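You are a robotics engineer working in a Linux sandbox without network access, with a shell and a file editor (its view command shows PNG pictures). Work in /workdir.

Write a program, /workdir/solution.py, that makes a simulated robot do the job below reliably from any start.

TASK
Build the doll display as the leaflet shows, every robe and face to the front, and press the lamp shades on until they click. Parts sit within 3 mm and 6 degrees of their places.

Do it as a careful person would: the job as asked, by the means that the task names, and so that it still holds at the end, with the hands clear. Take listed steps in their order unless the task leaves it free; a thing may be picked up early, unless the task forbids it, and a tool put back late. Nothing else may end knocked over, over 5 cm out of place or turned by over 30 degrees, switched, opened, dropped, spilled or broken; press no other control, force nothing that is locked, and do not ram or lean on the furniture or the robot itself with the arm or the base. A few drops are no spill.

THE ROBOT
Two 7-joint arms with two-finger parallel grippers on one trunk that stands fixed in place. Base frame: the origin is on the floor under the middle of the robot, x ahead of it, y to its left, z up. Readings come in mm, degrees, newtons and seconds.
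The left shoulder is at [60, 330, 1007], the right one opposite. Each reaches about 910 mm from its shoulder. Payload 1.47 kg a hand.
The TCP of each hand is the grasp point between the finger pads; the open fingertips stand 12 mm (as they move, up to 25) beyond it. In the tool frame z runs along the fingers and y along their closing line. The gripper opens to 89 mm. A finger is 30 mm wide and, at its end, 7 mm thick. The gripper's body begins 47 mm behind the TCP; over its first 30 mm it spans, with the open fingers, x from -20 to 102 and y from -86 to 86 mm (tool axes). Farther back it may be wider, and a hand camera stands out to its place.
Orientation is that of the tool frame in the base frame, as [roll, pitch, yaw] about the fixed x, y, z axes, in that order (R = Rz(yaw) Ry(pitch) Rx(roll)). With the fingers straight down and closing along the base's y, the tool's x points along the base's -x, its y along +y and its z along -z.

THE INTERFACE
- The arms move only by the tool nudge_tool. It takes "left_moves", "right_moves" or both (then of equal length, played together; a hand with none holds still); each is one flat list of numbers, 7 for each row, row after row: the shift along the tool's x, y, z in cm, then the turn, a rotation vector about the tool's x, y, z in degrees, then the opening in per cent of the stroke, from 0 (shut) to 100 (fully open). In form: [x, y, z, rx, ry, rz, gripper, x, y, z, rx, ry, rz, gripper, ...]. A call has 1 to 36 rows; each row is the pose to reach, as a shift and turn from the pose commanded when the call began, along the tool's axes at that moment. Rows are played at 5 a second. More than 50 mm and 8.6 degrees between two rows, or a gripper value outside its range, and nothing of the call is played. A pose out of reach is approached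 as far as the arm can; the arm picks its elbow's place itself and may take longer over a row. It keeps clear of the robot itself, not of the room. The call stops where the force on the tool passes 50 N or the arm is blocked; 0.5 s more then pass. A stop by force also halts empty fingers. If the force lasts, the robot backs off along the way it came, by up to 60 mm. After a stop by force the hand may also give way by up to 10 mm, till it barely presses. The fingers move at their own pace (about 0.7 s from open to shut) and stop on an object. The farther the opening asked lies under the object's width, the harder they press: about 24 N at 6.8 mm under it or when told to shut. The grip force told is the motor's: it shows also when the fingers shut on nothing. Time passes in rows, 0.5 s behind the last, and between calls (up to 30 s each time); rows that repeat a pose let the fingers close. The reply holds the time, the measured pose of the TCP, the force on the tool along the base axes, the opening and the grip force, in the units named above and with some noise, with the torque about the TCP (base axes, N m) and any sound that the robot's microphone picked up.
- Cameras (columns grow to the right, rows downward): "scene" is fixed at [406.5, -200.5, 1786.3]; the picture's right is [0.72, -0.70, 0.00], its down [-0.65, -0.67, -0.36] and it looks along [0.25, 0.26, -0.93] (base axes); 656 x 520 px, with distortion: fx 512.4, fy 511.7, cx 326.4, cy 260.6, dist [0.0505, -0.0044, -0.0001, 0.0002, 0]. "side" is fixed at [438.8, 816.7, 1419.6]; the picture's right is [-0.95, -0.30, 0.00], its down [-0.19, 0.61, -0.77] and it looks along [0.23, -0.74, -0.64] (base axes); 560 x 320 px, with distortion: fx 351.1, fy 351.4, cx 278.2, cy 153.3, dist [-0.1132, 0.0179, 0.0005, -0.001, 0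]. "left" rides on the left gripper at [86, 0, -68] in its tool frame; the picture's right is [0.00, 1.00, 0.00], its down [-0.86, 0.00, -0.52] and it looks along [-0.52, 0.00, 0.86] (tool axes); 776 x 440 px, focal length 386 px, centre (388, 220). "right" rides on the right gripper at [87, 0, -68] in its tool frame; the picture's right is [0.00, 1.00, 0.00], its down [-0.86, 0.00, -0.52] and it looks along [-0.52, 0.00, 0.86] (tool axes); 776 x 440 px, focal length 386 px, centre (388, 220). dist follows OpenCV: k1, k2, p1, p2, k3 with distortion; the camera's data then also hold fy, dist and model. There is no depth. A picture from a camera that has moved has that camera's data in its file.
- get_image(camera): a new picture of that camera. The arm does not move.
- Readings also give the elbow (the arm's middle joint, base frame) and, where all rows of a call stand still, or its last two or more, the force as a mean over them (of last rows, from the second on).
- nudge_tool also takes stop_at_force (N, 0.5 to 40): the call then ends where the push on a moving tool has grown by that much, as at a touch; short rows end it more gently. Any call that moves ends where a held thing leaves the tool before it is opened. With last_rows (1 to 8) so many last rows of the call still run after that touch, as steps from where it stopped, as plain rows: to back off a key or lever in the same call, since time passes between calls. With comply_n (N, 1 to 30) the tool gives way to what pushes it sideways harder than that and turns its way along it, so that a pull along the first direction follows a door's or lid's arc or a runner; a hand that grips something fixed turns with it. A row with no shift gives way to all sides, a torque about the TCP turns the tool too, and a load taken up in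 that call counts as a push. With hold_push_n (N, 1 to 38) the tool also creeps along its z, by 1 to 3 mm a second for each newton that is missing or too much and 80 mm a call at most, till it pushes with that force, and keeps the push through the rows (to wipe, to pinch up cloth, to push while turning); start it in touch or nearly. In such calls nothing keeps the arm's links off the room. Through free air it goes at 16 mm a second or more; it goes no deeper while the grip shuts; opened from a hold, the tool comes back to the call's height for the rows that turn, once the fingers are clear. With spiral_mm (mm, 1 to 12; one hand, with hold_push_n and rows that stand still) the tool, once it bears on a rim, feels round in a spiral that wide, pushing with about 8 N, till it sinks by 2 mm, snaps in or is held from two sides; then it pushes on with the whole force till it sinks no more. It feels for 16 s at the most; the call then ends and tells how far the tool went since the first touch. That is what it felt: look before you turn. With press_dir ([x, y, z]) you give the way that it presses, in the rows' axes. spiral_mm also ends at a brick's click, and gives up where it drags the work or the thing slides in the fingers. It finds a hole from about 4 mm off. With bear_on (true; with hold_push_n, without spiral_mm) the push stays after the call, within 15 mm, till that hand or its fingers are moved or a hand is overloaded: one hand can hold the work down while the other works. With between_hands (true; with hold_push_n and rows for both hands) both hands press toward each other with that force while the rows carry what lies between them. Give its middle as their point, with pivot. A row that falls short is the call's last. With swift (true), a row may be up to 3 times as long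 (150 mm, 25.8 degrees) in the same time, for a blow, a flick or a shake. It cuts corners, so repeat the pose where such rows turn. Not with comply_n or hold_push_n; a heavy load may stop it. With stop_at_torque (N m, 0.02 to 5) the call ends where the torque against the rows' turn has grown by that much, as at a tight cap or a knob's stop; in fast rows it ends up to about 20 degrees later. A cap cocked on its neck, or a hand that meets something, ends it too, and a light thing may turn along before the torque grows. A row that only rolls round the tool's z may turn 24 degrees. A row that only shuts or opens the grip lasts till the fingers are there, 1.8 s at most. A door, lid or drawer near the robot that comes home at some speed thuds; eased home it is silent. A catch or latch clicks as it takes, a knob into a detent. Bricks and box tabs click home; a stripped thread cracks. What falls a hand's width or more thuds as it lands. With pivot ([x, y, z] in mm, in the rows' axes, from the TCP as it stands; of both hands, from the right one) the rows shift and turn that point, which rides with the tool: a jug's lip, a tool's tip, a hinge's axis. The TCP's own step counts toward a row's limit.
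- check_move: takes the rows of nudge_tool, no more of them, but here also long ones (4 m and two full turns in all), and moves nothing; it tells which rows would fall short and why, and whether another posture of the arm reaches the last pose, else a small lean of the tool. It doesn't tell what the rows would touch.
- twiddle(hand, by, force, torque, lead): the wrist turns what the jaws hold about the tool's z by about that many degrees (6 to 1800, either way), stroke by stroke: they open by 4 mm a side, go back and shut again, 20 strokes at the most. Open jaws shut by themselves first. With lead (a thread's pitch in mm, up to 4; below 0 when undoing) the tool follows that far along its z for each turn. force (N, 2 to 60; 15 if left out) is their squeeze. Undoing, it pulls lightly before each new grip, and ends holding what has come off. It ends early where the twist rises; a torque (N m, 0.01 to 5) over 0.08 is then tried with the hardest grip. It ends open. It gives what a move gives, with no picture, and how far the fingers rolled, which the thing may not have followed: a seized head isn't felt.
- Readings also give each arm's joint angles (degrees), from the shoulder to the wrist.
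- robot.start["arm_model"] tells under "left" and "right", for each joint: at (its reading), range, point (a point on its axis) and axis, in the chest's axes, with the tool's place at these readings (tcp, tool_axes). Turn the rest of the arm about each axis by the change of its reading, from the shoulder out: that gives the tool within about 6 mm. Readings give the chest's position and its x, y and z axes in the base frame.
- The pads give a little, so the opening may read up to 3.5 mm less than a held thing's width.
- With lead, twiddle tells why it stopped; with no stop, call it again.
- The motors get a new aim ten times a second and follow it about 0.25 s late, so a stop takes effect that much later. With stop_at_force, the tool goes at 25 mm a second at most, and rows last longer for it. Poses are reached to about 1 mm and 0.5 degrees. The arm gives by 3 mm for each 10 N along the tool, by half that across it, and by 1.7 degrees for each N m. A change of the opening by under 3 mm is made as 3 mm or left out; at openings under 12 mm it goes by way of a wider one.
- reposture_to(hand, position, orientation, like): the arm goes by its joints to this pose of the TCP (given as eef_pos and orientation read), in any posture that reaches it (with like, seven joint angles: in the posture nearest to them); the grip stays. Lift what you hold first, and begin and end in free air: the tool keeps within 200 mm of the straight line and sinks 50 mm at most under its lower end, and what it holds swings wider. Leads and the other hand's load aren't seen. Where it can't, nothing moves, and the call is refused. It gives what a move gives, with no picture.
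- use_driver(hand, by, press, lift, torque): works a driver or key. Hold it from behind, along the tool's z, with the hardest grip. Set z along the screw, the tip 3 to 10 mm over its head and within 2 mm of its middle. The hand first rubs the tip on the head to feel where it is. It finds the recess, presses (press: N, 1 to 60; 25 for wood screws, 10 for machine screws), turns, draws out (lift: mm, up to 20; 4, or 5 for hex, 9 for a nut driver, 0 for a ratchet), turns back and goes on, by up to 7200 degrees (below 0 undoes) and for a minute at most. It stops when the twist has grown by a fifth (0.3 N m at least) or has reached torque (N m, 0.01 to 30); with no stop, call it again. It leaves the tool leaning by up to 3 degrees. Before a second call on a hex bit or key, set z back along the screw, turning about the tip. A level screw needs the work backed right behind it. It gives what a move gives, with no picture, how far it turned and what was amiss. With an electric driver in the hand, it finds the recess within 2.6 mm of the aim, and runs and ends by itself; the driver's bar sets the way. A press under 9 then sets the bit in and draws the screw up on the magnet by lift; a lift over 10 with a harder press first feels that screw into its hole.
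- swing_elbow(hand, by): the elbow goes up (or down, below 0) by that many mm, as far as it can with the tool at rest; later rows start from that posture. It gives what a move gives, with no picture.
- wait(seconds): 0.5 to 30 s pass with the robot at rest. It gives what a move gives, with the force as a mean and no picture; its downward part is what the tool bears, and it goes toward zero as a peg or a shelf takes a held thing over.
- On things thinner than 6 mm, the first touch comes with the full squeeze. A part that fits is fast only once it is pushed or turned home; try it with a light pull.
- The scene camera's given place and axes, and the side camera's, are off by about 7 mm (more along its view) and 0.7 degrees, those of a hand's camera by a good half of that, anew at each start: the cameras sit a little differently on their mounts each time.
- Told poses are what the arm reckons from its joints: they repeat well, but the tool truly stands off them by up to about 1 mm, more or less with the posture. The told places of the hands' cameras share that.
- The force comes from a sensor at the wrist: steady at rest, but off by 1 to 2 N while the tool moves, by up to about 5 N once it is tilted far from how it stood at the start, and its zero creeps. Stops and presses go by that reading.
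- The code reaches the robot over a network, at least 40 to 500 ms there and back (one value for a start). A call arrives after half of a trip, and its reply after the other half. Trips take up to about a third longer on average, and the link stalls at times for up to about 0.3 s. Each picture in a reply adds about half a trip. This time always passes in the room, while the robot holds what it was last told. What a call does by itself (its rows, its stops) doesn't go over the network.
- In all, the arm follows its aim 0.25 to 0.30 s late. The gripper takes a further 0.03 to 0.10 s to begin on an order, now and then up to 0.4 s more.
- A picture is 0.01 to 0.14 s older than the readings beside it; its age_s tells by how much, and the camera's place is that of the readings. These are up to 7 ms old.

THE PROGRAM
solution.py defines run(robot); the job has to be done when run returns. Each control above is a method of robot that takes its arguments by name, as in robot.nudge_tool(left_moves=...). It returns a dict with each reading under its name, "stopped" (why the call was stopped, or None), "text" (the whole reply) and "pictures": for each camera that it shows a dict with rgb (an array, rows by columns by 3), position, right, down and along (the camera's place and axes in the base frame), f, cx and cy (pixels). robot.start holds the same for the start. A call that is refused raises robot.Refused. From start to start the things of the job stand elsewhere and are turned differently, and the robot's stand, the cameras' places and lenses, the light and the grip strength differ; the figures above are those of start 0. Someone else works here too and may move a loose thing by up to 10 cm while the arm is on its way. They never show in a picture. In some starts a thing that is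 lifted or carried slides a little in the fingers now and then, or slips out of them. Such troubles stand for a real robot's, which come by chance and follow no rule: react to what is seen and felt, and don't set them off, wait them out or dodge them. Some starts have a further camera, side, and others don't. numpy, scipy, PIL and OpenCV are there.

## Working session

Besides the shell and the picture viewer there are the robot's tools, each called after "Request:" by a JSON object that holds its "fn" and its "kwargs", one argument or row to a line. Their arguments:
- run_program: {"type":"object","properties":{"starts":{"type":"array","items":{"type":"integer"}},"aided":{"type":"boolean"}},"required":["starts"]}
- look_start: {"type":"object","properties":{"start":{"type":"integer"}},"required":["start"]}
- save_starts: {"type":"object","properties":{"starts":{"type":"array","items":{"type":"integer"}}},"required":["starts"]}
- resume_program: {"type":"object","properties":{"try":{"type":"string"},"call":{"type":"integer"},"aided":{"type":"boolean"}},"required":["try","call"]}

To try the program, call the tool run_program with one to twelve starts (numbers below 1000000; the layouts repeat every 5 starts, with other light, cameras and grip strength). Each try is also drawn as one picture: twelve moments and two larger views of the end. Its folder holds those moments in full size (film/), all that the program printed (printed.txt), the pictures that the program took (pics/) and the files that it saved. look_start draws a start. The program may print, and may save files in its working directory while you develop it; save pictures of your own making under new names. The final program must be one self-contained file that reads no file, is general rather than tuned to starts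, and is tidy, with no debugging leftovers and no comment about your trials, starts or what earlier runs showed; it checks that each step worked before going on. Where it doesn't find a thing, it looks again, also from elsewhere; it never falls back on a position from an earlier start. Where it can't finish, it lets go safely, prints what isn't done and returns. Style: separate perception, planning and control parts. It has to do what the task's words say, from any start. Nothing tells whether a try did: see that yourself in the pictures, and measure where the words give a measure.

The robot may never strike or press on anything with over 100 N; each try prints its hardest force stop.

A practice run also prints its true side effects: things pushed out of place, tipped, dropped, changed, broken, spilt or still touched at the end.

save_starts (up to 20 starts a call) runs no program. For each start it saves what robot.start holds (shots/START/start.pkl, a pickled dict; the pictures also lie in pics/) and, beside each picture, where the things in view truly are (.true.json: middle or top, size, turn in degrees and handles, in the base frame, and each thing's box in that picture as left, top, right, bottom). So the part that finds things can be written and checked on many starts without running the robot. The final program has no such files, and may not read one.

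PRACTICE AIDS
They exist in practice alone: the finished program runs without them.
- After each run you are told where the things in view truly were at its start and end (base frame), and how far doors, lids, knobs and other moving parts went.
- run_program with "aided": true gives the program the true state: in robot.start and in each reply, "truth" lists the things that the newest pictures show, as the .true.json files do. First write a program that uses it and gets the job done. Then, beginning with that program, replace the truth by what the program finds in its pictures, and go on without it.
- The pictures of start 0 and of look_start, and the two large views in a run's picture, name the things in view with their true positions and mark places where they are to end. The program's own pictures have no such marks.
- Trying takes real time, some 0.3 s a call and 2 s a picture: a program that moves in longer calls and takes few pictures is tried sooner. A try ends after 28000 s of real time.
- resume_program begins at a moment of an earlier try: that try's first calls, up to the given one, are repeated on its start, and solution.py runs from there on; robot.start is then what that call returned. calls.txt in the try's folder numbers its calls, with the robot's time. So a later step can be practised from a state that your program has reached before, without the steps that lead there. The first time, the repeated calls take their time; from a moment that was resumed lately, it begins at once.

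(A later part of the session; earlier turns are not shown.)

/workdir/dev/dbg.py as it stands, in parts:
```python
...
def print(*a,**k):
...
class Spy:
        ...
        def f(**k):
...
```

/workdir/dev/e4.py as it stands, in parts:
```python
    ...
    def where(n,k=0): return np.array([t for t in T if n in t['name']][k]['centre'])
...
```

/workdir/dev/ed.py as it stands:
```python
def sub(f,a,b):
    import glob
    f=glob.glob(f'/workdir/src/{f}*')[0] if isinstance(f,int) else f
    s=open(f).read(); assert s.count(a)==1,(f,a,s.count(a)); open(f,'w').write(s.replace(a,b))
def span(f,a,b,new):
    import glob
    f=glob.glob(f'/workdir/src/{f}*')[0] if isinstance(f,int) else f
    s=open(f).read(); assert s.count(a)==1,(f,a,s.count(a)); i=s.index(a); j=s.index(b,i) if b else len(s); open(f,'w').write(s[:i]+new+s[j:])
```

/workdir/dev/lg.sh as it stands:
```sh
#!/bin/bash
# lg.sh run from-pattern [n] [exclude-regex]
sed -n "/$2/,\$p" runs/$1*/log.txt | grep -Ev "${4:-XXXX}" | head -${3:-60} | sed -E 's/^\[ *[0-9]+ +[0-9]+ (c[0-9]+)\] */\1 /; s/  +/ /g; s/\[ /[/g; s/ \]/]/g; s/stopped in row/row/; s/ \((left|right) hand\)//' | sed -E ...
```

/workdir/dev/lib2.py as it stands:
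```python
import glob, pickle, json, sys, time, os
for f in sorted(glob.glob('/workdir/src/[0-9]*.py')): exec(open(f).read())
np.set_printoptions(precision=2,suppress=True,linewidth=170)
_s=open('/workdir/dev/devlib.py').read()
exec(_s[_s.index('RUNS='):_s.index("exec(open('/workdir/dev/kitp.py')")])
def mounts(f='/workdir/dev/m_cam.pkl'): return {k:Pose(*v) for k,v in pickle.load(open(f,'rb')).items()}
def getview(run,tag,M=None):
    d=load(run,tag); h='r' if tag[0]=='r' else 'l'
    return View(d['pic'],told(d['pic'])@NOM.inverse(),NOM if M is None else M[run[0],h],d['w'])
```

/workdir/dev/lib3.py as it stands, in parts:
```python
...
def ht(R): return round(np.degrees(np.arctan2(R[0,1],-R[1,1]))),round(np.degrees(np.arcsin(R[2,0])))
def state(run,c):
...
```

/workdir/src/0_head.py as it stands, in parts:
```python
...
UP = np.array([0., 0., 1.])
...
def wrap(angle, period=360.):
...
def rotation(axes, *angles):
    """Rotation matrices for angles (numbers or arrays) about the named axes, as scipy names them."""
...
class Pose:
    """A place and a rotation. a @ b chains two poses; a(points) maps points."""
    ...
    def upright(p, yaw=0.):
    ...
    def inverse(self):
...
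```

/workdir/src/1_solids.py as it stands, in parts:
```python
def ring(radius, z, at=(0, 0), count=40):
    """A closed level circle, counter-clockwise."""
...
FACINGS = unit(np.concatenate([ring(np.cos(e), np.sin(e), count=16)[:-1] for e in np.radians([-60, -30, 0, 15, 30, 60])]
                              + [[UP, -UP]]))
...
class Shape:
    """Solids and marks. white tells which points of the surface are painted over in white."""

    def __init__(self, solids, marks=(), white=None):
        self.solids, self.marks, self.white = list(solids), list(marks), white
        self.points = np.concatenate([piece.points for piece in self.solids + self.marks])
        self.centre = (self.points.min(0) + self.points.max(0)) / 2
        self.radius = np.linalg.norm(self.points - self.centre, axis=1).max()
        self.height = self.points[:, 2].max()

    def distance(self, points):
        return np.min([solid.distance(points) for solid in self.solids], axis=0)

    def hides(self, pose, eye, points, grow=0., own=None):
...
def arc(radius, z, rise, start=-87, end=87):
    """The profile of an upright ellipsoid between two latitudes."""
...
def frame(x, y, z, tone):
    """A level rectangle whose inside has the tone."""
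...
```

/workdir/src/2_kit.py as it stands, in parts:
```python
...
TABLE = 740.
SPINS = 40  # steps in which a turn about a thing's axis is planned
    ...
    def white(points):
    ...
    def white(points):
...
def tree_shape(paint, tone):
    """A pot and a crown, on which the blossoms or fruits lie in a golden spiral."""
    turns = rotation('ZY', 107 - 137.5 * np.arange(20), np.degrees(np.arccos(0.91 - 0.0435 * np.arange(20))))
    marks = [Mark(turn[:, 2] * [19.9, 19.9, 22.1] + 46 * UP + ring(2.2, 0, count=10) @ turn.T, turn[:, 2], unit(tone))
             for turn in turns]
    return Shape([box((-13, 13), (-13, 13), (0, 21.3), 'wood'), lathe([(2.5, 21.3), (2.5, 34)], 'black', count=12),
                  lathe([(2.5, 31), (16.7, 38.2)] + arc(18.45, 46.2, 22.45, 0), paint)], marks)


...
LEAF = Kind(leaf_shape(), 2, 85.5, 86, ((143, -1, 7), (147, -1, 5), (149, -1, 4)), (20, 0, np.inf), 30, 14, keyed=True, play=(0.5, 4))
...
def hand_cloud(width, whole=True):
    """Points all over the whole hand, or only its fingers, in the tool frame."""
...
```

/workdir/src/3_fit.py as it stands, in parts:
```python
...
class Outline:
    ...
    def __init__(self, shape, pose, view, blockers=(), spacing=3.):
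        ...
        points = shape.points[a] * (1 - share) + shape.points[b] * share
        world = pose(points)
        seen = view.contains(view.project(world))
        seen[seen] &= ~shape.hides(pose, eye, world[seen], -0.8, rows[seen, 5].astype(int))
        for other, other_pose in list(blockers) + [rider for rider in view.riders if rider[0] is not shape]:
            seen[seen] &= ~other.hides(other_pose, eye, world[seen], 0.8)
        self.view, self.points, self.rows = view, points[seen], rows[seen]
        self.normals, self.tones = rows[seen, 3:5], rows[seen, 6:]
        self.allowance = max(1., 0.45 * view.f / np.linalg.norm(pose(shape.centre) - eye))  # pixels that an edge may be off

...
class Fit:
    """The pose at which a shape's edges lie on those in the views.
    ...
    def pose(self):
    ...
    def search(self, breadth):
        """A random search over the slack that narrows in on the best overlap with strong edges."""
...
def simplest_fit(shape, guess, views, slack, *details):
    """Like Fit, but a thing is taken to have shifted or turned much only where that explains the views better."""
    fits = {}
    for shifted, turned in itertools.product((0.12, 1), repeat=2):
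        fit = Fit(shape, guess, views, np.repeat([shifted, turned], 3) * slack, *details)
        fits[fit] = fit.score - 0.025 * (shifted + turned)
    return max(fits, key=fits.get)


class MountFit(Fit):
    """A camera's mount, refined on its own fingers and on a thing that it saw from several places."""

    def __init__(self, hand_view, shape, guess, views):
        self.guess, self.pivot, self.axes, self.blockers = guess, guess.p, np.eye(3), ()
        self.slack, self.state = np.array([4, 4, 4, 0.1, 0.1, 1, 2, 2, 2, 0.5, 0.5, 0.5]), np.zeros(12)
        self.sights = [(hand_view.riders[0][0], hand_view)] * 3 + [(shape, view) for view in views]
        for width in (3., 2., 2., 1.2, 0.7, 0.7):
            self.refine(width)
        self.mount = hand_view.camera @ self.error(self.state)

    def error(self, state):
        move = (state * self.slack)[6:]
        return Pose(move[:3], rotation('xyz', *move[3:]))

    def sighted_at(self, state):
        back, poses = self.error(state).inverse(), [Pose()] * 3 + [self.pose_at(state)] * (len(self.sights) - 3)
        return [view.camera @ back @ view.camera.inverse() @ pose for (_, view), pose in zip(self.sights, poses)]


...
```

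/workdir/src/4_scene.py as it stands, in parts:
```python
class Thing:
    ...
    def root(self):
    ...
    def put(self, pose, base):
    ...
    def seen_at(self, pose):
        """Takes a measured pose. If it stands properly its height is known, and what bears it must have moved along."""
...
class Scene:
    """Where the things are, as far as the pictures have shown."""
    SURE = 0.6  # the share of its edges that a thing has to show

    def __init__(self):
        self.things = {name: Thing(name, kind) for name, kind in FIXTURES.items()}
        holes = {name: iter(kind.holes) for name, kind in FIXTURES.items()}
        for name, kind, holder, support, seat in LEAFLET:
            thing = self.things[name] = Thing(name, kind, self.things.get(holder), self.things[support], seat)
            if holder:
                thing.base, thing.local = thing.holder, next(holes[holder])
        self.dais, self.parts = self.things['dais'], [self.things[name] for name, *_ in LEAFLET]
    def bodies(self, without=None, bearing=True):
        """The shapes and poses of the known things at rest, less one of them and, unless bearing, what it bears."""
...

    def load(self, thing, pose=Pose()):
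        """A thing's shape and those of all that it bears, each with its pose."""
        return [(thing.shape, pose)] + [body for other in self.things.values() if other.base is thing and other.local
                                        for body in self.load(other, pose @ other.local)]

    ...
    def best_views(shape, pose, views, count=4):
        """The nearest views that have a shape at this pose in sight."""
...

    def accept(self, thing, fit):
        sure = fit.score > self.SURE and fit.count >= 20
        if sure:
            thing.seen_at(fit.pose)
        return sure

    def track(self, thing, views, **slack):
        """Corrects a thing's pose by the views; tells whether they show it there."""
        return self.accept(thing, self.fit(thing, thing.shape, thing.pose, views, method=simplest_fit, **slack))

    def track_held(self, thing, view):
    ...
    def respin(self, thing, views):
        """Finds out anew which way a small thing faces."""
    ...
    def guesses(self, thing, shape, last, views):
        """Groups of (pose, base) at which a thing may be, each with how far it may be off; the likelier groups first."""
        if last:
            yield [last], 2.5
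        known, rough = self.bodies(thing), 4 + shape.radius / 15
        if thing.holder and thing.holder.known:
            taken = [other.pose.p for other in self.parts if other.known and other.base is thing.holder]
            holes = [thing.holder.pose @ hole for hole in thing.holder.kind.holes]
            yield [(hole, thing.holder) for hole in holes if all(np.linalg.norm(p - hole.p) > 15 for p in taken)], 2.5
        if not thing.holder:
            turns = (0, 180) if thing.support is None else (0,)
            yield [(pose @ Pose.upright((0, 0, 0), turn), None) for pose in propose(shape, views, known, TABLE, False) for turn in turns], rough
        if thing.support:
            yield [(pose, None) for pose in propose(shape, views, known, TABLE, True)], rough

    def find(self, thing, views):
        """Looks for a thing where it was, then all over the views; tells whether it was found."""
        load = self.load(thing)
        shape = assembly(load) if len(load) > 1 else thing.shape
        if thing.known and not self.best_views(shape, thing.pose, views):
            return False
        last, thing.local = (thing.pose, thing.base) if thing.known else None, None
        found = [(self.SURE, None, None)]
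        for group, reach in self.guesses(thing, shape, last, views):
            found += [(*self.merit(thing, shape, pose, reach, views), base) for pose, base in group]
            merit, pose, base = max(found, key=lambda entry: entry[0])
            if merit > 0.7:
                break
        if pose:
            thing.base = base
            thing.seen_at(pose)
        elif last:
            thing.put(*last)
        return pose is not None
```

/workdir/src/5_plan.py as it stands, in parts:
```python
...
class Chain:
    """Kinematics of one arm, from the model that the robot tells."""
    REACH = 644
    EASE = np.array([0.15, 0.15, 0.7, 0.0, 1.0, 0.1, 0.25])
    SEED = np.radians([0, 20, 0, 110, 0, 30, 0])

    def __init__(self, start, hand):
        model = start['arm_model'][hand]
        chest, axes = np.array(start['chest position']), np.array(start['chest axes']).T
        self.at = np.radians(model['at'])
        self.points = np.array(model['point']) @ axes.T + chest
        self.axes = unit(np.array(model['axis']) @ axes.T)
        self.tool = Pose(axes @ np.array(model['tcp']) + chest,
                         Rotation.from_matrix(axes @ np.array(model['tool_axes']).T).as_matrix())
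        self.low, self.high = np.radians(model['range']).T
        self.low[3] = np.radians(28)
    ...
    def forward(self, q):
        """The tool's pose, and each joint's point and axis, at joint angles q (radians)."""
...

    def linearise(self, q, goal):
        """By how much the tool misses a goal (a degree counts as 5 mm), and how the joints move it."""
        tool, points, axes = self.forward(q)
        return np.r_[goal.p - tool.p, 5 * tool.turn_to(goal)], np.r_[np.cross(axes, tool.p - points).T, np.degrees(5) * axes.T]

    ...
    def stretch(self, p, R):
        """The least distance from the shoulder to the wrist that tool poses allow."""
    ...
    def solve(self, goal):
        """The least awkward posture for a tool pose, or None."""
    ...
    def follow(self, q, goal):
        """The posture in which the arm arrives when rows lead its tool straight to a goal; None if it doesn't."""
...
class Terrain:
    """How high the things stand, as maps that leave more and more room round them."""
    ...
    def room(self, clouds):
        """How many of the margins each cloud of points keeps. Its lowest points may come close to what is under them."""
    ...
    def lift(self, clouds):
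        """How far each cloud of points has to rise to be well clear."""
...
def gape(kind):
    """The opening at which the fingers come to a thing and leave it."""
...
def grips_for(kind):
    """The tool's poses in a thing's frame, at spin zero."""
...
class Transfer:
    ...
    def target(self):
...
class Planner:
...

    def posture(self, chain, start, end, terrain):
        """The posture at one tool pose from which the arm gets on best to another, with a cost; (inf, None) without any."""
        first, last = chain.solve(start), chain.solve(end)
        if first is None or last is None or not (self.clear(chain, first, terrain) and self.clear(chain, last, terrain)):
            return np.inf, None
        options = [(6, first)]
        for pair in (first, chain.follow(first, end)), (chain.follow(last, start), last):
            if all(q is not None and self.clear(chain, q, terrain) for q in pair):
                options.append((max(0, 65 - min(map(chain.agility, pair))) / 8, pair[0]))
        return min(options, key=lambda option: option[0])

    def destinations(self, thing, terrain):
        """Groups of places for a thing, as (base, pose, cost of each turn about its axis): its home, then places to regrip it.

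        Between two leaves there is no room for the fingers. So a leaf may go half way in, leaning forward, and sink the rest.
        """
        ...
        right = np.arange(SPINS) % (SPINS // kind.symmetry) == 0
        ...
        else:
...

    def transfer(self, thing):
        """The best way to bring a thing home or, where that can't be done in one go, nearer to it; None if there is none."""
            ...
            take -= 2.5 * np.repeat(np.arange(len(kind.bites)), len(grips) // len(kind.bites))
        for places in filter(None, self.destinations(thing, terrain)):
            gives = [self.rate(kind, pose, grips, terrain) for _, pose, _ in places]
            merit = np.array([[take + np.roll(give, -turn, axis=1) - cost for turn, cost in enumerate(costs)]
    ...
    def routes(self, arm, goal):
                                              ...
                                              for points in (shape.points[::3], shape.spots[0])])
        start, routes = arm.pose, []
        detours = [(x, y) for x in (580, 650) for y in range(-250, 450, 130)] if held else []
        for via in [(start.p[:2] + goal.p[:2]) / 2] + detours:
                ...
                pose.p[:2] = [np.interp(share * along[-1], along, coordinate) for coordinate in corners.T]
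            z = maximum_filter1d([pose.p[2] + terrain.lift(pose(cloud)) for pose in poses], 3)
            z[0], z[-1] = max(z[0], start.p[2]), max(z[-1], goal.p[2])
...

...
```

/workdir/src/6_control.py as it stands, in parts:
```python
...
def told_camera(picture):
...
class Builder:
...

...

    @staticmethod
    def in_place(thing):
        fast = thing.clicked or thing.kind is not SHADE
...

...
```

```bash
cd /workdir && grep -B8 -A5 "left the tool" runs/008_start0/printed.txt | cut -c1-200; ls runs/008_start0 runs/008_start0/film; tail -30 runs/008_start0/calls.txt | tr '\n' ';'
```

```text
refused 0 left [ 450.   400.7 1080.7] [ 496.2  -20.4 1086.8]
refused 1 left [ 473.3  190.1 1084.1] [ 496.2  -20.4 1086.8]
refused 2 left [ 485.1   84.5 1085.4] [ 496.2  -20.4 1086.8]
refused 0 left [ 485.1   84.5 1085.4] [ 496.9  -40.8 1048.1]
refused 1 left [ 485.1   84.5 1085.4] [ 491.    21.8 1066.8]
refused 1 left [ 491.5   21.9 1066.8] [ 496.9  -40.8 1048.1]
refused 0 right [ 499.1 -134.  1130.5] [ 546.9 -315.2  878. ]
refused 1 right [ 522.4 -224.2 1003.8] [ 546.9 -315.2  878. ]
  stop stopped in row 4 (right hand): the held thing left the tool;
  stop stopped in row 7 (right hand): the force on the tool changed
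 down [ 0.5  0.3 25.8] [-0.6  0.  -0.2]
shade at [ 0.8 -0.1  0.4]
 closed 34.4 23.6 [-0.2  0.2  0.3]
 lifted 34.4 24.0 [-0.2  0.1  0.4]
runs/008_start0:
bare_own.pkl
bare_own.png
bare_side1.pkl
bare_side1.png
big_own.pkl
big_own.png
big_side1.pkl
big_side1.png
calls.txt
crown_own.pkl
crown_own.png
crown_side1.pkl
crown_side1.png
film
film.png
hand_o0.pkl
hand_o0.png
hand_o30.pkl
hand_o30.png
hand_o60.pkl
hand_o60.png
hand_o88.pkl
hand_o88.png
hand_s0.pkl
hand_s0.png
hand_s30.pkl
hand_s30.png
hand_s60.pkl
hand_s60.png
hand_s88.pkl
hand_s88.png
hand_t0.pkl
hand_t0.png
hand_t1.pkl
hand_t1.png
hand_t2.pkl
hand_t2.png
hat_own.pkl
hat_own.png
hat_side1.pkl
hat_side1.png
pics
printed.txt
shade_own.pkl
shade_own.png
shade_side1.pkl
shade_side1.png
small_own.pkl
small_own.png
small_side1.pkl
small_side1.png
solution.py
stem_own.pkl
stem_own.png
stem_side1.pkl
stem_side1.png
tree_own.pkl
tree_own.png
tree_side1.pkl
tree_side1.png

runs/008_start0/film:
00_0s.png
01_24s.png
02_45s.png
03_71s.png
04_94s.png
05_112s.png
06_144s.png
07_173s.png
08_218s.png
09_274s.png
10_323s.png
11_384s.png
176 338.9 s get_image;177 339.3 s get_image;178 343.1 s reposture_to;179 348.0 s reposture_to;180 349.6 s nudge_tool;181 352.7 s nudge_tool;182 353.9 s nudge_tool;183 355.6 s nudge_tool;184 357.9 s reposture_to;185 360.8 s reposture_to;186 363.9 s reposture_to;187 366.0 s nudge_tool;188 366.2 s get_image;189 366.6 s get_image;190 367.9 s nudge_tool;191 368.1 s get_image;192 368.5 s get_image;193 370.0 s nudge_tool;194 370.2 s get_image;195 370.6 s get_image;196 372.3 s nudge_tool;197 372.5 s get_image;198 372.9 s get_image;199 374.6 s nudge_tool;200 377.3 s reposture_to;201 377.5 s get_image;202 379.3 s reposture_to;203 379.5 s get_image;204 383.9 s reposture_to;205 384.1 s get_image;
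```

View /workdir/runs/008_start0/film.png

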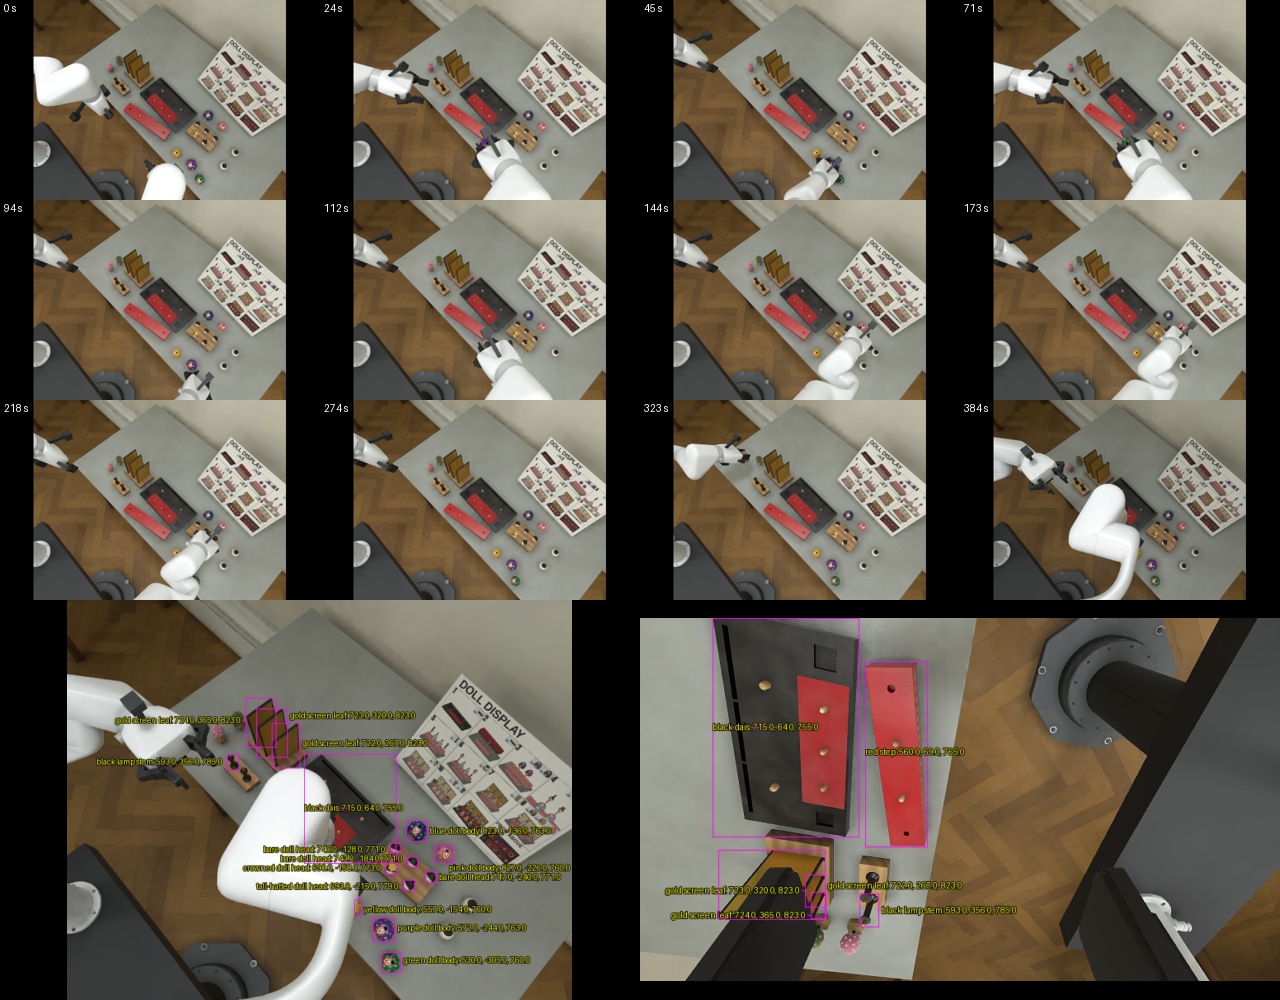

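```bash
cd /workdir && grep -v refused runs/008_start0/printed.txt | cut -c1-120 | head -40
```

```text
big at [-0.2  0.   0.5]
 closed 49.6 23.6 [-1.9  0.   6.2]
 lifted 49.6 23.1 [-0.3  0.  -0.5]
  stop stopped in row 12 (right hand): the force on the tool change
 down [ 0.5 -1.2  0.3] [-0.1  0.   0.2]
small at [-0.4  0.  -0.2]
 closed 43.2 23.6 [ 0.  -1.1  3.3]
 lifted 43.2 23.6 [ 0.   0.2 -0.6]
  stop stopped in row 4 (right hand): the held thing left the tool;
  stop stopped in row 7 (right hand): the force on the tool changed
 down [ 0.5  0.3 25.8] [-0.6  0.  -0.2]
shade at [ 0.8 -0.1  0.4]
 closed 34.4 23.6 [-0.2  0.2  0.3]
 lifted 34.4 24.0 [-0.2  0.1  0.4]
  stop stopped in row 12 (right hand): the force on the tool change
 down [-0.6 -0.2  0.1] [-0.1  0.1  0.1]
bare at [ 0.5  0.9 -0.2]
 closed 24.4 24.9 [ 0.5  0.6 -0.2]
 lifted 24.4 24.0 [-0.1  0.6 -0.7]
  stop stopped in row 12 (right hand): the force on the tool change
 down [ 0.  -0.7 -0.5] [-0.3  0.7 -0.1]
hat at [ 0.2 -0.6 -0.8]
 closed 24.8 23.2 [ 0.   0.  -0.2]
 lifted 24.8 24.1 [ 0.1  0.3 -0.2]
  stop stopped in row 11 (right hand): the force on the tool change
 down [-0.1  0.3 -0.4] [-0.1  0.3  0.3]
crown at [-0.1  0.2  0.7]
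 closed 24.0 24.0 [0.2 0.2 0.2]
 lifted 23.2 24.0 [-0.1  0.4 -0.7]
  stop stopped in row 8 (right hand): the force on the tool changed
 down [-0.1  0.3 13.3] [-0.3  0.9 -0.1]
stem at [-0.1  0.4 -0.2]
 closed 12.0 24.2 [-0.8 -0.7 -1. ]
 lifted 12.0 24.0 [-1.5  0.  -1.9]
  stop stopped in row 12 (left hand): the force on the tool changed
 down [-0.6 -0.1 -0.4] [-0.9 -0.6 -0.7]
tree at [ 0.1 -0.4 -0.3]
 closed 37.2 24.2 [-0.9 -1.3 -1.1]
 lifted 37.2 23.7 [-1.2 -1.3 -0.7]
  stop stopped in row 11 (left hand): the force on the tool changed
```

```bash
cd /workdir && cp -r src /tmp/src_029 && cat > /tmp/e.py <<'E'
exec(open('/workdir/dev/ed.py').read())
# --- solids / kit
sub(1,'''    """Solids and marks. white tells which points of the surface are painted over in white."""

    def __init__(self, solids, marks=(), white=None):
        self.solids, self.marks, self.white = list(solids), list(marks), white
''','''    """Solids and marks, true to within roughness. white tells which points of the surface are painted over in white."""

    def __init__(self, solids, marks=(), white=None, roughness=0.45):
        self.solids, self.marks, self.white, self.roughness = list(solids), list(marks), white, roughness
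''')
sub(2,"arc(18.45, 46.2, 22.45, 0), paint)], marks)","arc(18.45, 46.2, 22.45, 0), paint)], marks, roughness=0.8)")
sub(3,"max(1., 0.45 * view.f","max(1., shape.roughness * view.f")
span(3,"    fits = {}\n","class MountFit",'''    best, found = -1, None
    for shifted, turned in (0.12, 0.12), (1, 0.12), (0.12, 1), (1, 1), (3.5, 3.5):
        cost = 0.025 * (shifted + turned)
        if 0.97 - cost > best:
            fit = Fit(shape, guess, views, np.repeat([shifted, turned], 3) * slack, *details)
            if fit.score - cost > best:
                best, found = fit.score - cost, fit
    return found


''')
# --- scene
sub(4,"    SURE = 0.6  # the share of its edges that a thing has to show\n",
"    # The share of its edges that a thing has to show: where it is expected, elsewhere, and to end a search.\n    FAIR, GOOD, SURE = 0.5, 0.6, 0.7\n")
sub(4,'''    def accept(self, thing, fit):
        sure = fit.score > self.SURE and fit.count >= 20
        if sure:
            thing.seen_at(fit.pose)
        return sure

    def track(self, thing, views, **slack):
        """Corrects a thing's pose by the views; tells whether they show it there."""
        return self.accept(thing, self.fit(thing, thing.shape, thing.pose, views, method=simplest_fit, **slack))
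''','''    def accept(self, thing, fit, least=FAIR):
        shown = fit.score > least and fit.count >= 20
        if shown:
            thing.seen_at(fit.pose)
        return shown

    def track(self, thing, views, least=FAIR, **slack):
        """Corrects a thing's pose by the views; tells whether they show it there."""
        return self.accept(thing, self.fit(thing, thing.shape, thing.pose, views, method=simplest_fit, **slack), least)
''')
sub(4,"found = [(self.SURE, None, None)]","found = [(self.GOOD, None, None)]")
sub(4,"if merit > 0.7:","if merit > self.SURE:")
sub(4,'''            thing.put(*last)
        return pose is not None
''','''            thing.put(*last)
        return pose is not None

    def update(self, views):
        """Brings the things in sight up to date. What still stands as it was seen from close by keeps that pose."""
        for thing in self.things.values():
            if thing.root.held:
                continue
            near = self.best_views(thing.shape, thing.pose, views) if thing.seated else []
            if near:
                self.respin(thing, near[:3])
            if not (near and self.track(thing, near, self.SURE, reach=2.)):
                self.find(thing, views)
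''')
# --- planning
sub(5,"    SEED = np.radians([0, 20, 0, 110, 0, 30, 0])\n","""    SEED = np.radians([0, 20, 0, 110, 0, 30, 0])
    # The wrist and the forearm as balls, whose centres lie so far along the sixth and the fifth joint's axes.
    BALLS = np.array([(-12, 0), (25, 0), (62, 0), (62, 40), (60, 80), (50, 120), (30, 160), (10, 200), (0, 240)])
""")
sub(5,"    def linearise(self, q, goal):",'''    def bulk(self, q):
        """Points on the wrist and the forearm, in the tool frame."""
        tool, points, axes = self.forward(q)
        centres = points[5] + self.BALLS @ axes[[5, 4]]
        return tool.inverse()(centres[:, None] + 45 * FACINGS).reshape(-1, 3)

    def linearise(self, q, goal):''')
span(5,"    @staticmethod\n    def clear(","        options = [(6, first)]",'''    def posture(self, chain, start, end, terrain):
        """The posture at one tool pose from which the arm gets on best to another, with a cost; (inf, None) without any."""
        def clear(*postures):
            return all(q is not None and terrain.lift(pose(chain.bulk(q))) < 0 for q, pose in zip(postures, (start, end)))

        first, last = chain.solve(start), chain.solve(end)
        if not clear(first, last):
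            return np.inf, None
''')
sub(5,"if all(q is not None and self.clear(chain, q, terrain) for q in pair):","if clear(*pair):")
sub(5,'''        start, routes = arm.pose, []
''','''        start, arrival, routes = arm.pose, arm.chain.follow(arm.joints, goal), []
        clouds = [np.r_[cloud, arm.chain.bulk(q)] for q in np.linspace(arm.joints, arm.joints if arrival is None else arrival, 9)]
''')
sub(5,"[pose.p[2] + terrain.lift(pose(cloud)) for pose in poses], 3)","[pose.p[2] + terrain.lift(pose(clouds[round(8 * share)])) for pose, share in zip(poses, shares)], 3)")
sub(5,'''    def destinations(self, thing, terrain):''','''    def free_spots(self, thing, terrain):
        """Places on the table with room round them, the handiest first."""
        reach = np.linalg.norm(thing.shape.points[:, :2], axis=1).max()
        spots = [np.array([x, y, TABLE]) for x in range(560, 760, 30) for y in range(-420, 520, 30)]
        footprint = np.concatenate([ring(radius, 12.5) for radius in np.arange(0, reach + 30, 15)])
        spots = [spot for spot in spots if terrain.lift(spot + footprint) < 0]
        return sorted(spots, key=lambda spot: np.hypot(2 * (spot[0] - 580), spot[1] - (thing.home.p[1] + thing.pose.p[1]) / 2))

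    def destinations(self, thing, terrain):''') if 0 else None
sub(5,"    def transfer(self, thing):","    def transfer(self, thing, aside=False):")
sub(5,'''        for places in filter(None, self.destinations(thing, terrain)):
''','''        for places in filter(None, self.destinations(thing, terrain, aside)):
''')
span(5,"    def destinations(self, thing, terrain):","    def transfer(",'''    def free_spots(self, thing, pose, terrain):
        """A thing's pose moved to places on the table with room round them, the handiest first."""
        points, normals, _ = thing.shape.spots
        footprint = np.r_[points, points + 25 * normals] @ pose.R.T * (1, 1, 0) + 12.5 * UP
        spots = [np.array([x, y, TABLE]) for x in range(560, 760, 30) for y in range(-420, 520, 30)]
        spots = [spot for spot in spots if terrain.lift(spot + footprint) < 0]
        spots.sort(key=lambda spot: np.hypot(2 * (spot[0] - 580), spot[1] - (thing.home.p[1] + thing.pose.p[1]) / 2))
        return [Pose(spot - (thing.shape.points @ pose.R[2]).min() * UP, pose.R) for spot in spots]

    def destinations(self, thing, terrain, aside):
        """Groups of places for a thing, as (base, pose, cost of each turn about its axis): its home, then places to regrip it.

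        Between two leaves there is no room for the fingers. So a leaf may go half way in, leaning forward, and sink the rest.
        """
        turns, kind, home = np.abs(wrap(np.arange(SPINS), SPINS)), thing.kind, thing.home
        right = np.where(np.arange(SPINS) % (SPINS // kind.symmetry) == 0, 0, np.inf)
        if not aside:
            yield [(thing.support, home, right)]
        if kind is LEAF and not aside:
            yield [(thing.support, home @ Pose((0.3, 0, 7), rotation('xyz', 0, -lean, 0)), right + lean) for lean in (3, 4, 5)]
        places = [] if kind.keyed or aside else [(thing.support, home, 0.5 * turns)]
        if thing.holder:
            places += [(thing.holder, Pose.upright(hole.p, hole.yaw if kind.keyed else home.yaw), right if kind.keyed else 0.5 * turns)
                       for hole in self.scene.free_holes(thing)]
        else:
            places += [(None, spot, 0.5 * turns) for spot in self.free_spots(thing, home, terrain)[:9:3]]
        yield places

''')
span(4,"            taken = [other.pose.p for other in self.parts if other.known and other.base is thing.holder]","        if not thing.holder:",
"            yield [(hole, thing.holder) for hole in self.free_holes(thing)], 2.5\n")
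sub(4,"    def load(self, thing, pose=Pose()):",'''    def free_holes(self, thing):
        """The poses in a thing's holder at which no other thing stands."""
        taken = [other.pose.p for other in self.parts if other.known and other.base is thing.holder and other is not thing]
        holes = [thing.holder.pose @ hole for hole in thing.holder.kind.holes]
        return [hole for hole in holes if all(np.linalg.norm(p - hole.p) > 15 for p in taken)]

    def load(self, thing, pose=Pose()):''')
E
python3 /tmp/e.py && cat > /tmp/a.py <<'E'
exec(open('/workdir/dev/lib3.py').read())
for run in ('029_start30','029_start31','029_start32','029_start33','029_start34'):
    c=min(int(f.split('_c')[-1][:-4]) for f in glob.glob(f'/workdir/runs/{run}/state_c*.pkl'))
    sc,arms,pl,st=state(run,c)
    for a in arms:
        _,p,ax=a.chain.forward(a.joints); print(np.sign(ax[4]@(p[3]-p[5])),np.sign(ax[5]@np.cross(ax[6],p[6]-p[5])),end=' ')
    t=sc.things['step']; t0=time.time(); tr=pl.transfer(t)
    print(run,tr.arm.hand,ht((t.pose@tr.grip).R),ht((tr.target@tr.grip).R),tr.base and tr.base.name,np.degrees(tr.posture).round(),'%.1f'%(time.time()-t0))
E
OMP_NUM_THREADS=1 python3 /tmp/a.py; OMP_NUM_THREADS=1 python3 dev/u2.py 01234 > /tmp/u2.txt; grep -c . /tmp/u2.txt; grep -E "NONE|None|block|rack" /tmp/u2.txt; grep "^1" /tmp/u2.txt
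```

```text
1.0 1.0 -1.0 -1.0 029_start30 left (-80, 35) (-92, 35) dais [-19.  37.  43. 122.  29.  16. -93.] 0.4
1.0 1.0 -1.0 -1.0 029_start31 left (83, 30) (-88, 30) dais [ 79.  69. -62.  80.  31.  72. 103.] 0.4
1.0 1.0 -1.0 -1.0 102
0 right shade NONE
0 left bare head    r (77, 45) (88, 45) room 5 5 stretch 578 555 ag 81 89 z46 head block 1.1s
1 hatted head NONE
1 left shade NONE
1 green body NONE
1 left bare head NONE
1 right bare head NONE
2 right shade NONE
2 pink body NONE
2 green body NONE
2 left bare head NONE
2 right bare head NONE
3 right shade NONE
3 pink body NONE
3 green body NONE
3 left bare head NONE
3 right bare head   r (-43, 44) (-47, 45) room 5 5 stretch 543 516 ag 98 103 z46 head block 1.0s
4 left shade NONE
4 pink body NONE
4 green body NONE
4 left bare head NONE
4 right bare head NONE
1 step              l (83, 30) (-88, 30) room 5 5 stretch 566 631 ag 86 45 z33 dais 0.4s
1 blue body         r (27, 25) (11, 25) room 4 5 stretch 615 605 ag 66 72 z29 step 0.2s
1 purple body       l (-30, 45) (2, 45) room 5 4 stretch 581 512 ag 92 91 z28 step 0.2s
1 hatted head NONE
1 crowned head      l (-31, 44) (-43, 45) room 5 5 stretch 590 511 ag 89 93 z46 purple body 0.2s
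1 right stem        l (-37, 30) (-7, 30) room 5 5 stretch 327 504 ag 74 88 z52 step 0.3s
1 left stem         r (-1, 30) (38, 30) room 5 5 stretch 588 549 ag 79 102 z52 step 0.4s
1 left shade NONE
1 right shade       r (55, 45) (11, 45) room 5 4 stretch 554 625 ag 93 58 z32 right stem 0.4s
1 right leaf        l (-86, 42) (2, 45) room 5 4 stretch 572 619 ag 81 63 z153 dais 0.5s
1 left leaf         l (-86, 33) (2, 30) room 5 5 stretch 585 580 ag 76 86 z152 dais 0.5s
1 middle leaf       l (-86, 38) (2, 40) room 5 3 stretch 580 576 ag 78 91 z162 dais 0.8s
1 pink body         r (-14, 25) (-25, 25) room 5 3 stretch 592 637 ag 82 37 z30 dais 0.4s
1 yellow body       l (18, 45) (47, 45) room 5 3 stretch 566 576 ag 89 82 z29 dais 0.3s
1 green body NONE
1 left bare head NONE
1 middle bare head  l (-22, 44) (-43, 45) room 4 2 stretch 613 459 ag 71 81 z46 yellow body 0.3s
1 right bare head NONE
1 green tree        l (29, 40) (-25, 40) room 5 4 stretch 464 422 ag 65 65 z57 dais 0.2s
1 pink tree         l (0, 40) (20, 40) room 5 4 stretch 325 590 ag 63 79 z57 dais 0.3sTraceback (most recent call last):
  File "/tmp/a.py", line 8, in <module>
    print(run,tr.arm.hand,ht((t.pose@tr.grip).R),ht((tr.target@tr.grip).R),tr.base and tr.base.name,np.degrees(tr.posture).round(),'%.1f'%(time.time()-t0))
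              ^^^^^^
AttributeError: 'NoneType' object has no attribute 'arm'
```

```bash
cd /workdir && cat > /tmp/a.py <<'E'
exec(open('/workdir/dev/lib3.py').read())
from PIL import Image
ims=[]
for s in (0,1,2,3,4,5):
    st=pickle.load(open(f'/workdir/shots/{s}/start.pkl','rb'))
    P=st['pictures']['scene']; im=np.ascontiguousarray(P['rgb']).copy()
    cam=told_camera(P); K=np.array([[P['f'],0,P['cx']],[0,P.get('fy',P['f']),P['cy']],[0,0,1]])
    def pr(x): return cv2.projectPoints(cam.inverse()(x).reshape(-1,1,3),np.zeros(3),np.zeros(3),K,np.array(P['dist'],float))[0][:,0]
    for h in ('left','right'):
        ch=Chain(st,h); tool,pts,ax=ch.forward(np.radians(st[h+'_joint angles']))
        w=pts[5]; back=ax[4]*np.sign(ax[4]@(pts[3]-w))
        for d in range(-100,101,20): cv2.circle(im,tuple(pr(w+d*ax[5])[0].astype(int)),2,(255,0,0) if d>0 else (0,0,255),-1)
        for d in range(0,300,20): cv2.circle(im,tuple(pr(w+d*back)[0].astype(int)),2,(0,200,0),-1)
    ims.append(cv2.resize(im,(480,380)))
Image.fromarray(np.vstack([np.hstack(ims[:3]),np.hstack(ims[3:])])).save('/tmp/a.png')
E
OMP_NUM_THREADS=1 python3 /tmp/a.py
```

```text
(no output)
```

View /tmp/a.png

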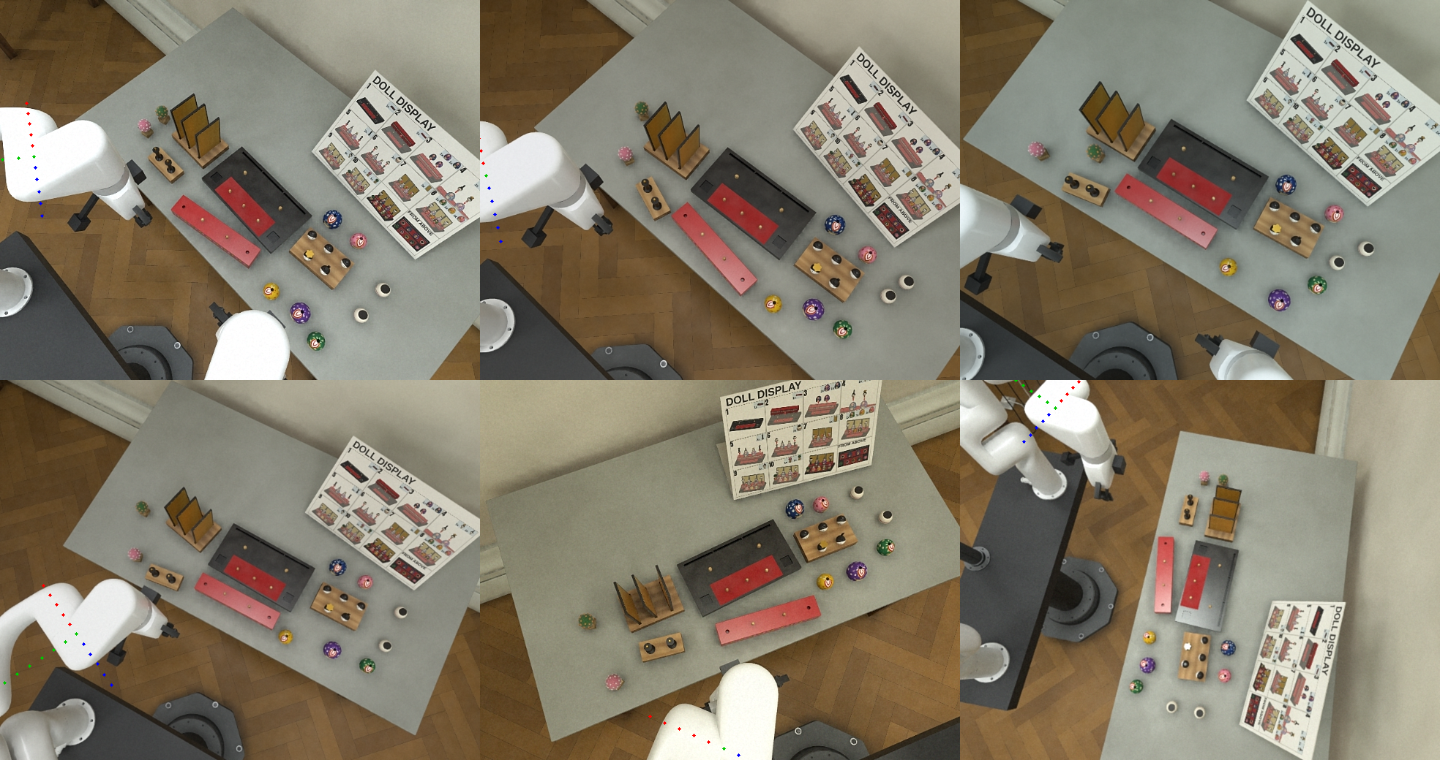

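```bash
cd /workdir && cat > /tmp/e.py <<'E'
exec(open('/workdir/dev/ed.py').read())
sub(5,"[(-12, 0), (25, 0), (62, 0), (62, 40), (60, 80), (50, 120), (30, 160), (10, 200), (0, 240)]","[(-15, 0), (25, 0), (62, 0), (65, 45), (68, 90), (58, 130), (35, 170), (12, 205), (0, 240)]")
sub(5,"        centres = points[5] + self.BALLS @ axes[[5, 4]]\n","        centres = points[5] + self.BALLS @ [axes[5], axes[4] * np.sign(axes[4] @ (points[3] - points[5]))]\n")
E
python3 /tmp/e.py && cat > /tmp/a.py <<'E'
exec(open('/workdir/dev/lib3.py').read())
for run in ('029_start30','029_start31','029_start32','029_start33','029_start34'):
    c=min(int(f.split('_c')[-1][:-4]) for f in glob.glob(f'/workdir/runs/{run}/state_c*.pkl'))
    sc,arms,pl,st=state(run,c)
    t=sc.things['step']; t0=time.time(); tr=pl.transfer(t)
    print(run,tr and (tr.arm.hand,ht((t.pose@tr.grip).R),ht((tr.target@tr.grip).R),tr.base and tr.base.name,np.degrees(tr.posture).round(),'%.1f'%(time.time()-t0)))
E
OMP_NUM_THREADS=1 python3 /tmp/a.py; OMP_NUM_THREADS=1 python3 dev/u2.py 01234 > /tmp/u2.txt; grep -c . /tmp/u2.txt; grep -E "NONE|None|block|rack|step  " /tmp/u2.txt
```

```text
029_start30 ('left', (-80, 35), (-92, 35), 'dais', array([-19.,  37.,  43., 122.,  29.,  16., -93.]), '0.4')
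029_start31 ('left', (83, 30), (-88, 30), 'dais', array([ 79.,  69., -62.,  80.,  31.,  72., 103.]), '0.4')
029_start32 None
029_start33 ('left', (-90, 35), (-92, 35), 'dais', array([-16.,  42.,  37., 110.,  22.,  29., -97.]), '0.3')
029_start34 ('left', (85, 30), (-85, 30), 'dais', array([ 54.,  49., -22.,  82., -10.,  67., 127.]), '0.3')
100
0 step              l (-80, 35) (-92, 35) room 5 5 stretch 419 623 ag 87 53 z33 dais 0.4s
1 step              l (83, 30) (-88, 30) room 5 5 stretch 566 631 ag 86 45 z33 dais 0.4s
2 step              l (-91, 35) (-91, 35) room 4 5 stretch 474 639 ag 102 34 z33 dais 0.3s
3 step              l (-90, 35) (-92, 35) room 4 5 stretch 469 635 ag 100 39 z33 dais 0.3s
4 step              l (85, 30) (-85, 30) room 5 5 stretch 563 625 ag 86 51 z33 dais 0.4s
```

```bash
cd /workdir && cat > /tmp/a.py <<'E'
exec(open('/workdir/dev/lib3.py').read())
for run in ('029_start30','029_start31','029_start32','029_start33','029_start34'):
    c=min(int(f.split('_c')[-1][:-4]) for f in glob.glob(f'/workdir/runs/{run}/state_c*.pkl'))
    sc,arms,pl,st=state(run,c)
    t=sc.things['step']; T=Terrain(sc.bodies(t,False)); print(run,t.home.p,round(t.home.yaw,1),'rack',sc.things['rack'].pose.p)
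    cl=np.r_[hand_cloud(gape(t.kind)),hand_cloud(t.kind.width,False)]
    for a,sp in ((arms[0],-90),(arms[1],90)):
        out=[]
        for g in grips_for(t.kind):
            tool=t.home@Pose.upright((0,0,0),sp)@g; tl=ht(tool.R)[1]
            if tl<20: continue
            s=a.chain.stretch(tool.p,tool.R); q=a.chain.solve(tool)
            out.append('%d:%d/%s/r%d'%(tl,s,'-' if q is None else '%d'%T.lift(tool(a.chain.bulk(q))),T.room(tool(cl))))
        print('  ',a.hand[0],*out)
E
OMP_NUM_THREADS=1 python3 /tmp/a.py; for s in 30 31 32 33 34; do W=130 dev/lg.sh 029_start$s "===== step" 22 | grep -E "plan|nudge" | head -2; done
```

```text
029_start30 [741.64  63.68 760.  ] -2.4 rack [723.07 311.22 740.  ]
   l 20:633/-64/r5 25:629/-35/r5 30:625/-15/r5 35:623/-1/r5 40:621/14/r5 45:620/24/r4 50:620/40/r0 55:621/57/r0 60:623/74/r0 65:625/92/r0
   r 20:669/-/r5 25:661/-/r5 30:653/-/r5 35:646/-/r5 40:640/-129/r5 45:635/-99/r5 50:632/-86/r5 55:629/-71/r5 60:628/-57/r5 65:628/-42/r5
029_start31 [754.67  49.22 760.  ] 2.4 rack [705.63 298.96 740.  ]
   l 20:643/-59/r5 25:636/-32/r5 30:631/-12/r5 35:627/2/r5 40:623/18/r5 45:621/28/r5 50:619/44/r2 55:619/61/r0 60:619/78/r0 65:621/96/r0
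   r 20:682/-/r5 25:675/-/r5 30:669/-/r5 35:664/-/r5 40:660/-/r5 45:656/-/r5 50:654/-/r5 55:653/-/r5 60:653/-/r5 65:654/-/r5
029_start32 [760.65  64.38 760.  ] -1.3 rack [722.93 305.18 740.  ]
   l 20:649/-/r5 25:645/-/r5 30:641/-14/r5 35:638/0/r5 40:636/9/r5 45:635/25/r4 50:635/42/r0 55:635/59/r0 60:637/83/r0 65:639/101/r0
   r 20:688/-/r5 25:680/-/r5 30:673/-/r5 35:666/-/r5 40:661/-/r5 45:657/-/r5 50:653/-/r5 55:651/-/r5 60:650/-/r5 65:650/-/r5
029_start33 [752.69  58.23 760.  ] -2.3 rack [745.02 310.93 740.  ]
   l 20:645/-/r5 25:640/-51/r5 30:637/-21/r5 35:634/-6/r5 40:632/14/r5 45:631/30/r5 50:631/41/r0 55:632/58/r0 60:633/76/r0 65:636/77/r0
   r 20:677/-/r5 25:669/-/r5 30:661/-/r5 35:654/-/r5 40:649/-/r5 45:644/-/r5 50:641/-85/r5 55:639/-71/r5 60:637/-57/r5 65:637/-41/r5
029_start34 [757.9   65.18 760.  ] 5.0 rack [724.66 313.8  740.  ]
   l 20:638/-62/r5 25:631/-32/r5 30:625/-17/r5 35:621/3/r5 40:617/12/r5 45:614/29/r5 50:612/45/r0 55:612/45/r0 60:612/62/r0 65:613/79/r0
   r 20:695/-/r5 25:688/-/r5 30:683/-/r5 35:678/-/r5 40:674/-/r5 45:672/-/r5 50:670/-/r5 55:669/-/r5 60:669/-/r5 65:670/-/r5
c50 plan step left (-80,45) (-92,45) dais [741.6 63.7 760.] 177.6 grip [-0. -4.1 32.4] [180. -45. 90.]
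c73 nudge l 24 {'saf': 6} [742. 68.4 799.1] F [-0.3 -0.2 1.6] w56.1 row 16: FORCE
c51 plan step left (-97,45) (-88,45) dais [754.7 49.2 760.] 2.4 grip [0. 4.1 32.4] [-180. -45. -90.]
c74 nudge l 24 {'saf': 6} [755.2 53.8 802.2] F [-0.1 -0.3 -1.9] w56.0 the left forearm leant on something, up to 10 N | row 13: FO
c53 plan step left (-91,45) (-91,45) dais [760.6 64.4 760.] 178.7 grip [-0. -4.1 32.4] [180. -45. 90.]
c76 nudge l 24 {'saf': 6} [760.6 68.4 792.2] F [0.3 -1.1 0.1] w55.9 row 19: FORCE
c53 plan step left (-90,45) (-92,45) dais [752.7 58.2 760.] 177.7 grip [-0. -4.1 32.4] [180. -45. 90.]
c76 nudge l 24 {'saf': 6} [753.5 62.6 802.7] F [-0.6 0.7 -1.9] w56.0 the left forearm leant on something, up to 12 N | row 13: FOR
c49 plan step left (-95,45) (-85,45) dais [757.9 65.2 760.] -175.0 grip [-0. -4.1 32.4] [180. -45. 90.]
c72 nudge l 24 {'saf': 6} [758. 68.8 802.2] F [-0.5 0.9 -0.8] w56.0 the left forearm leant on something, up to 9 N | row 13: FORCE
```

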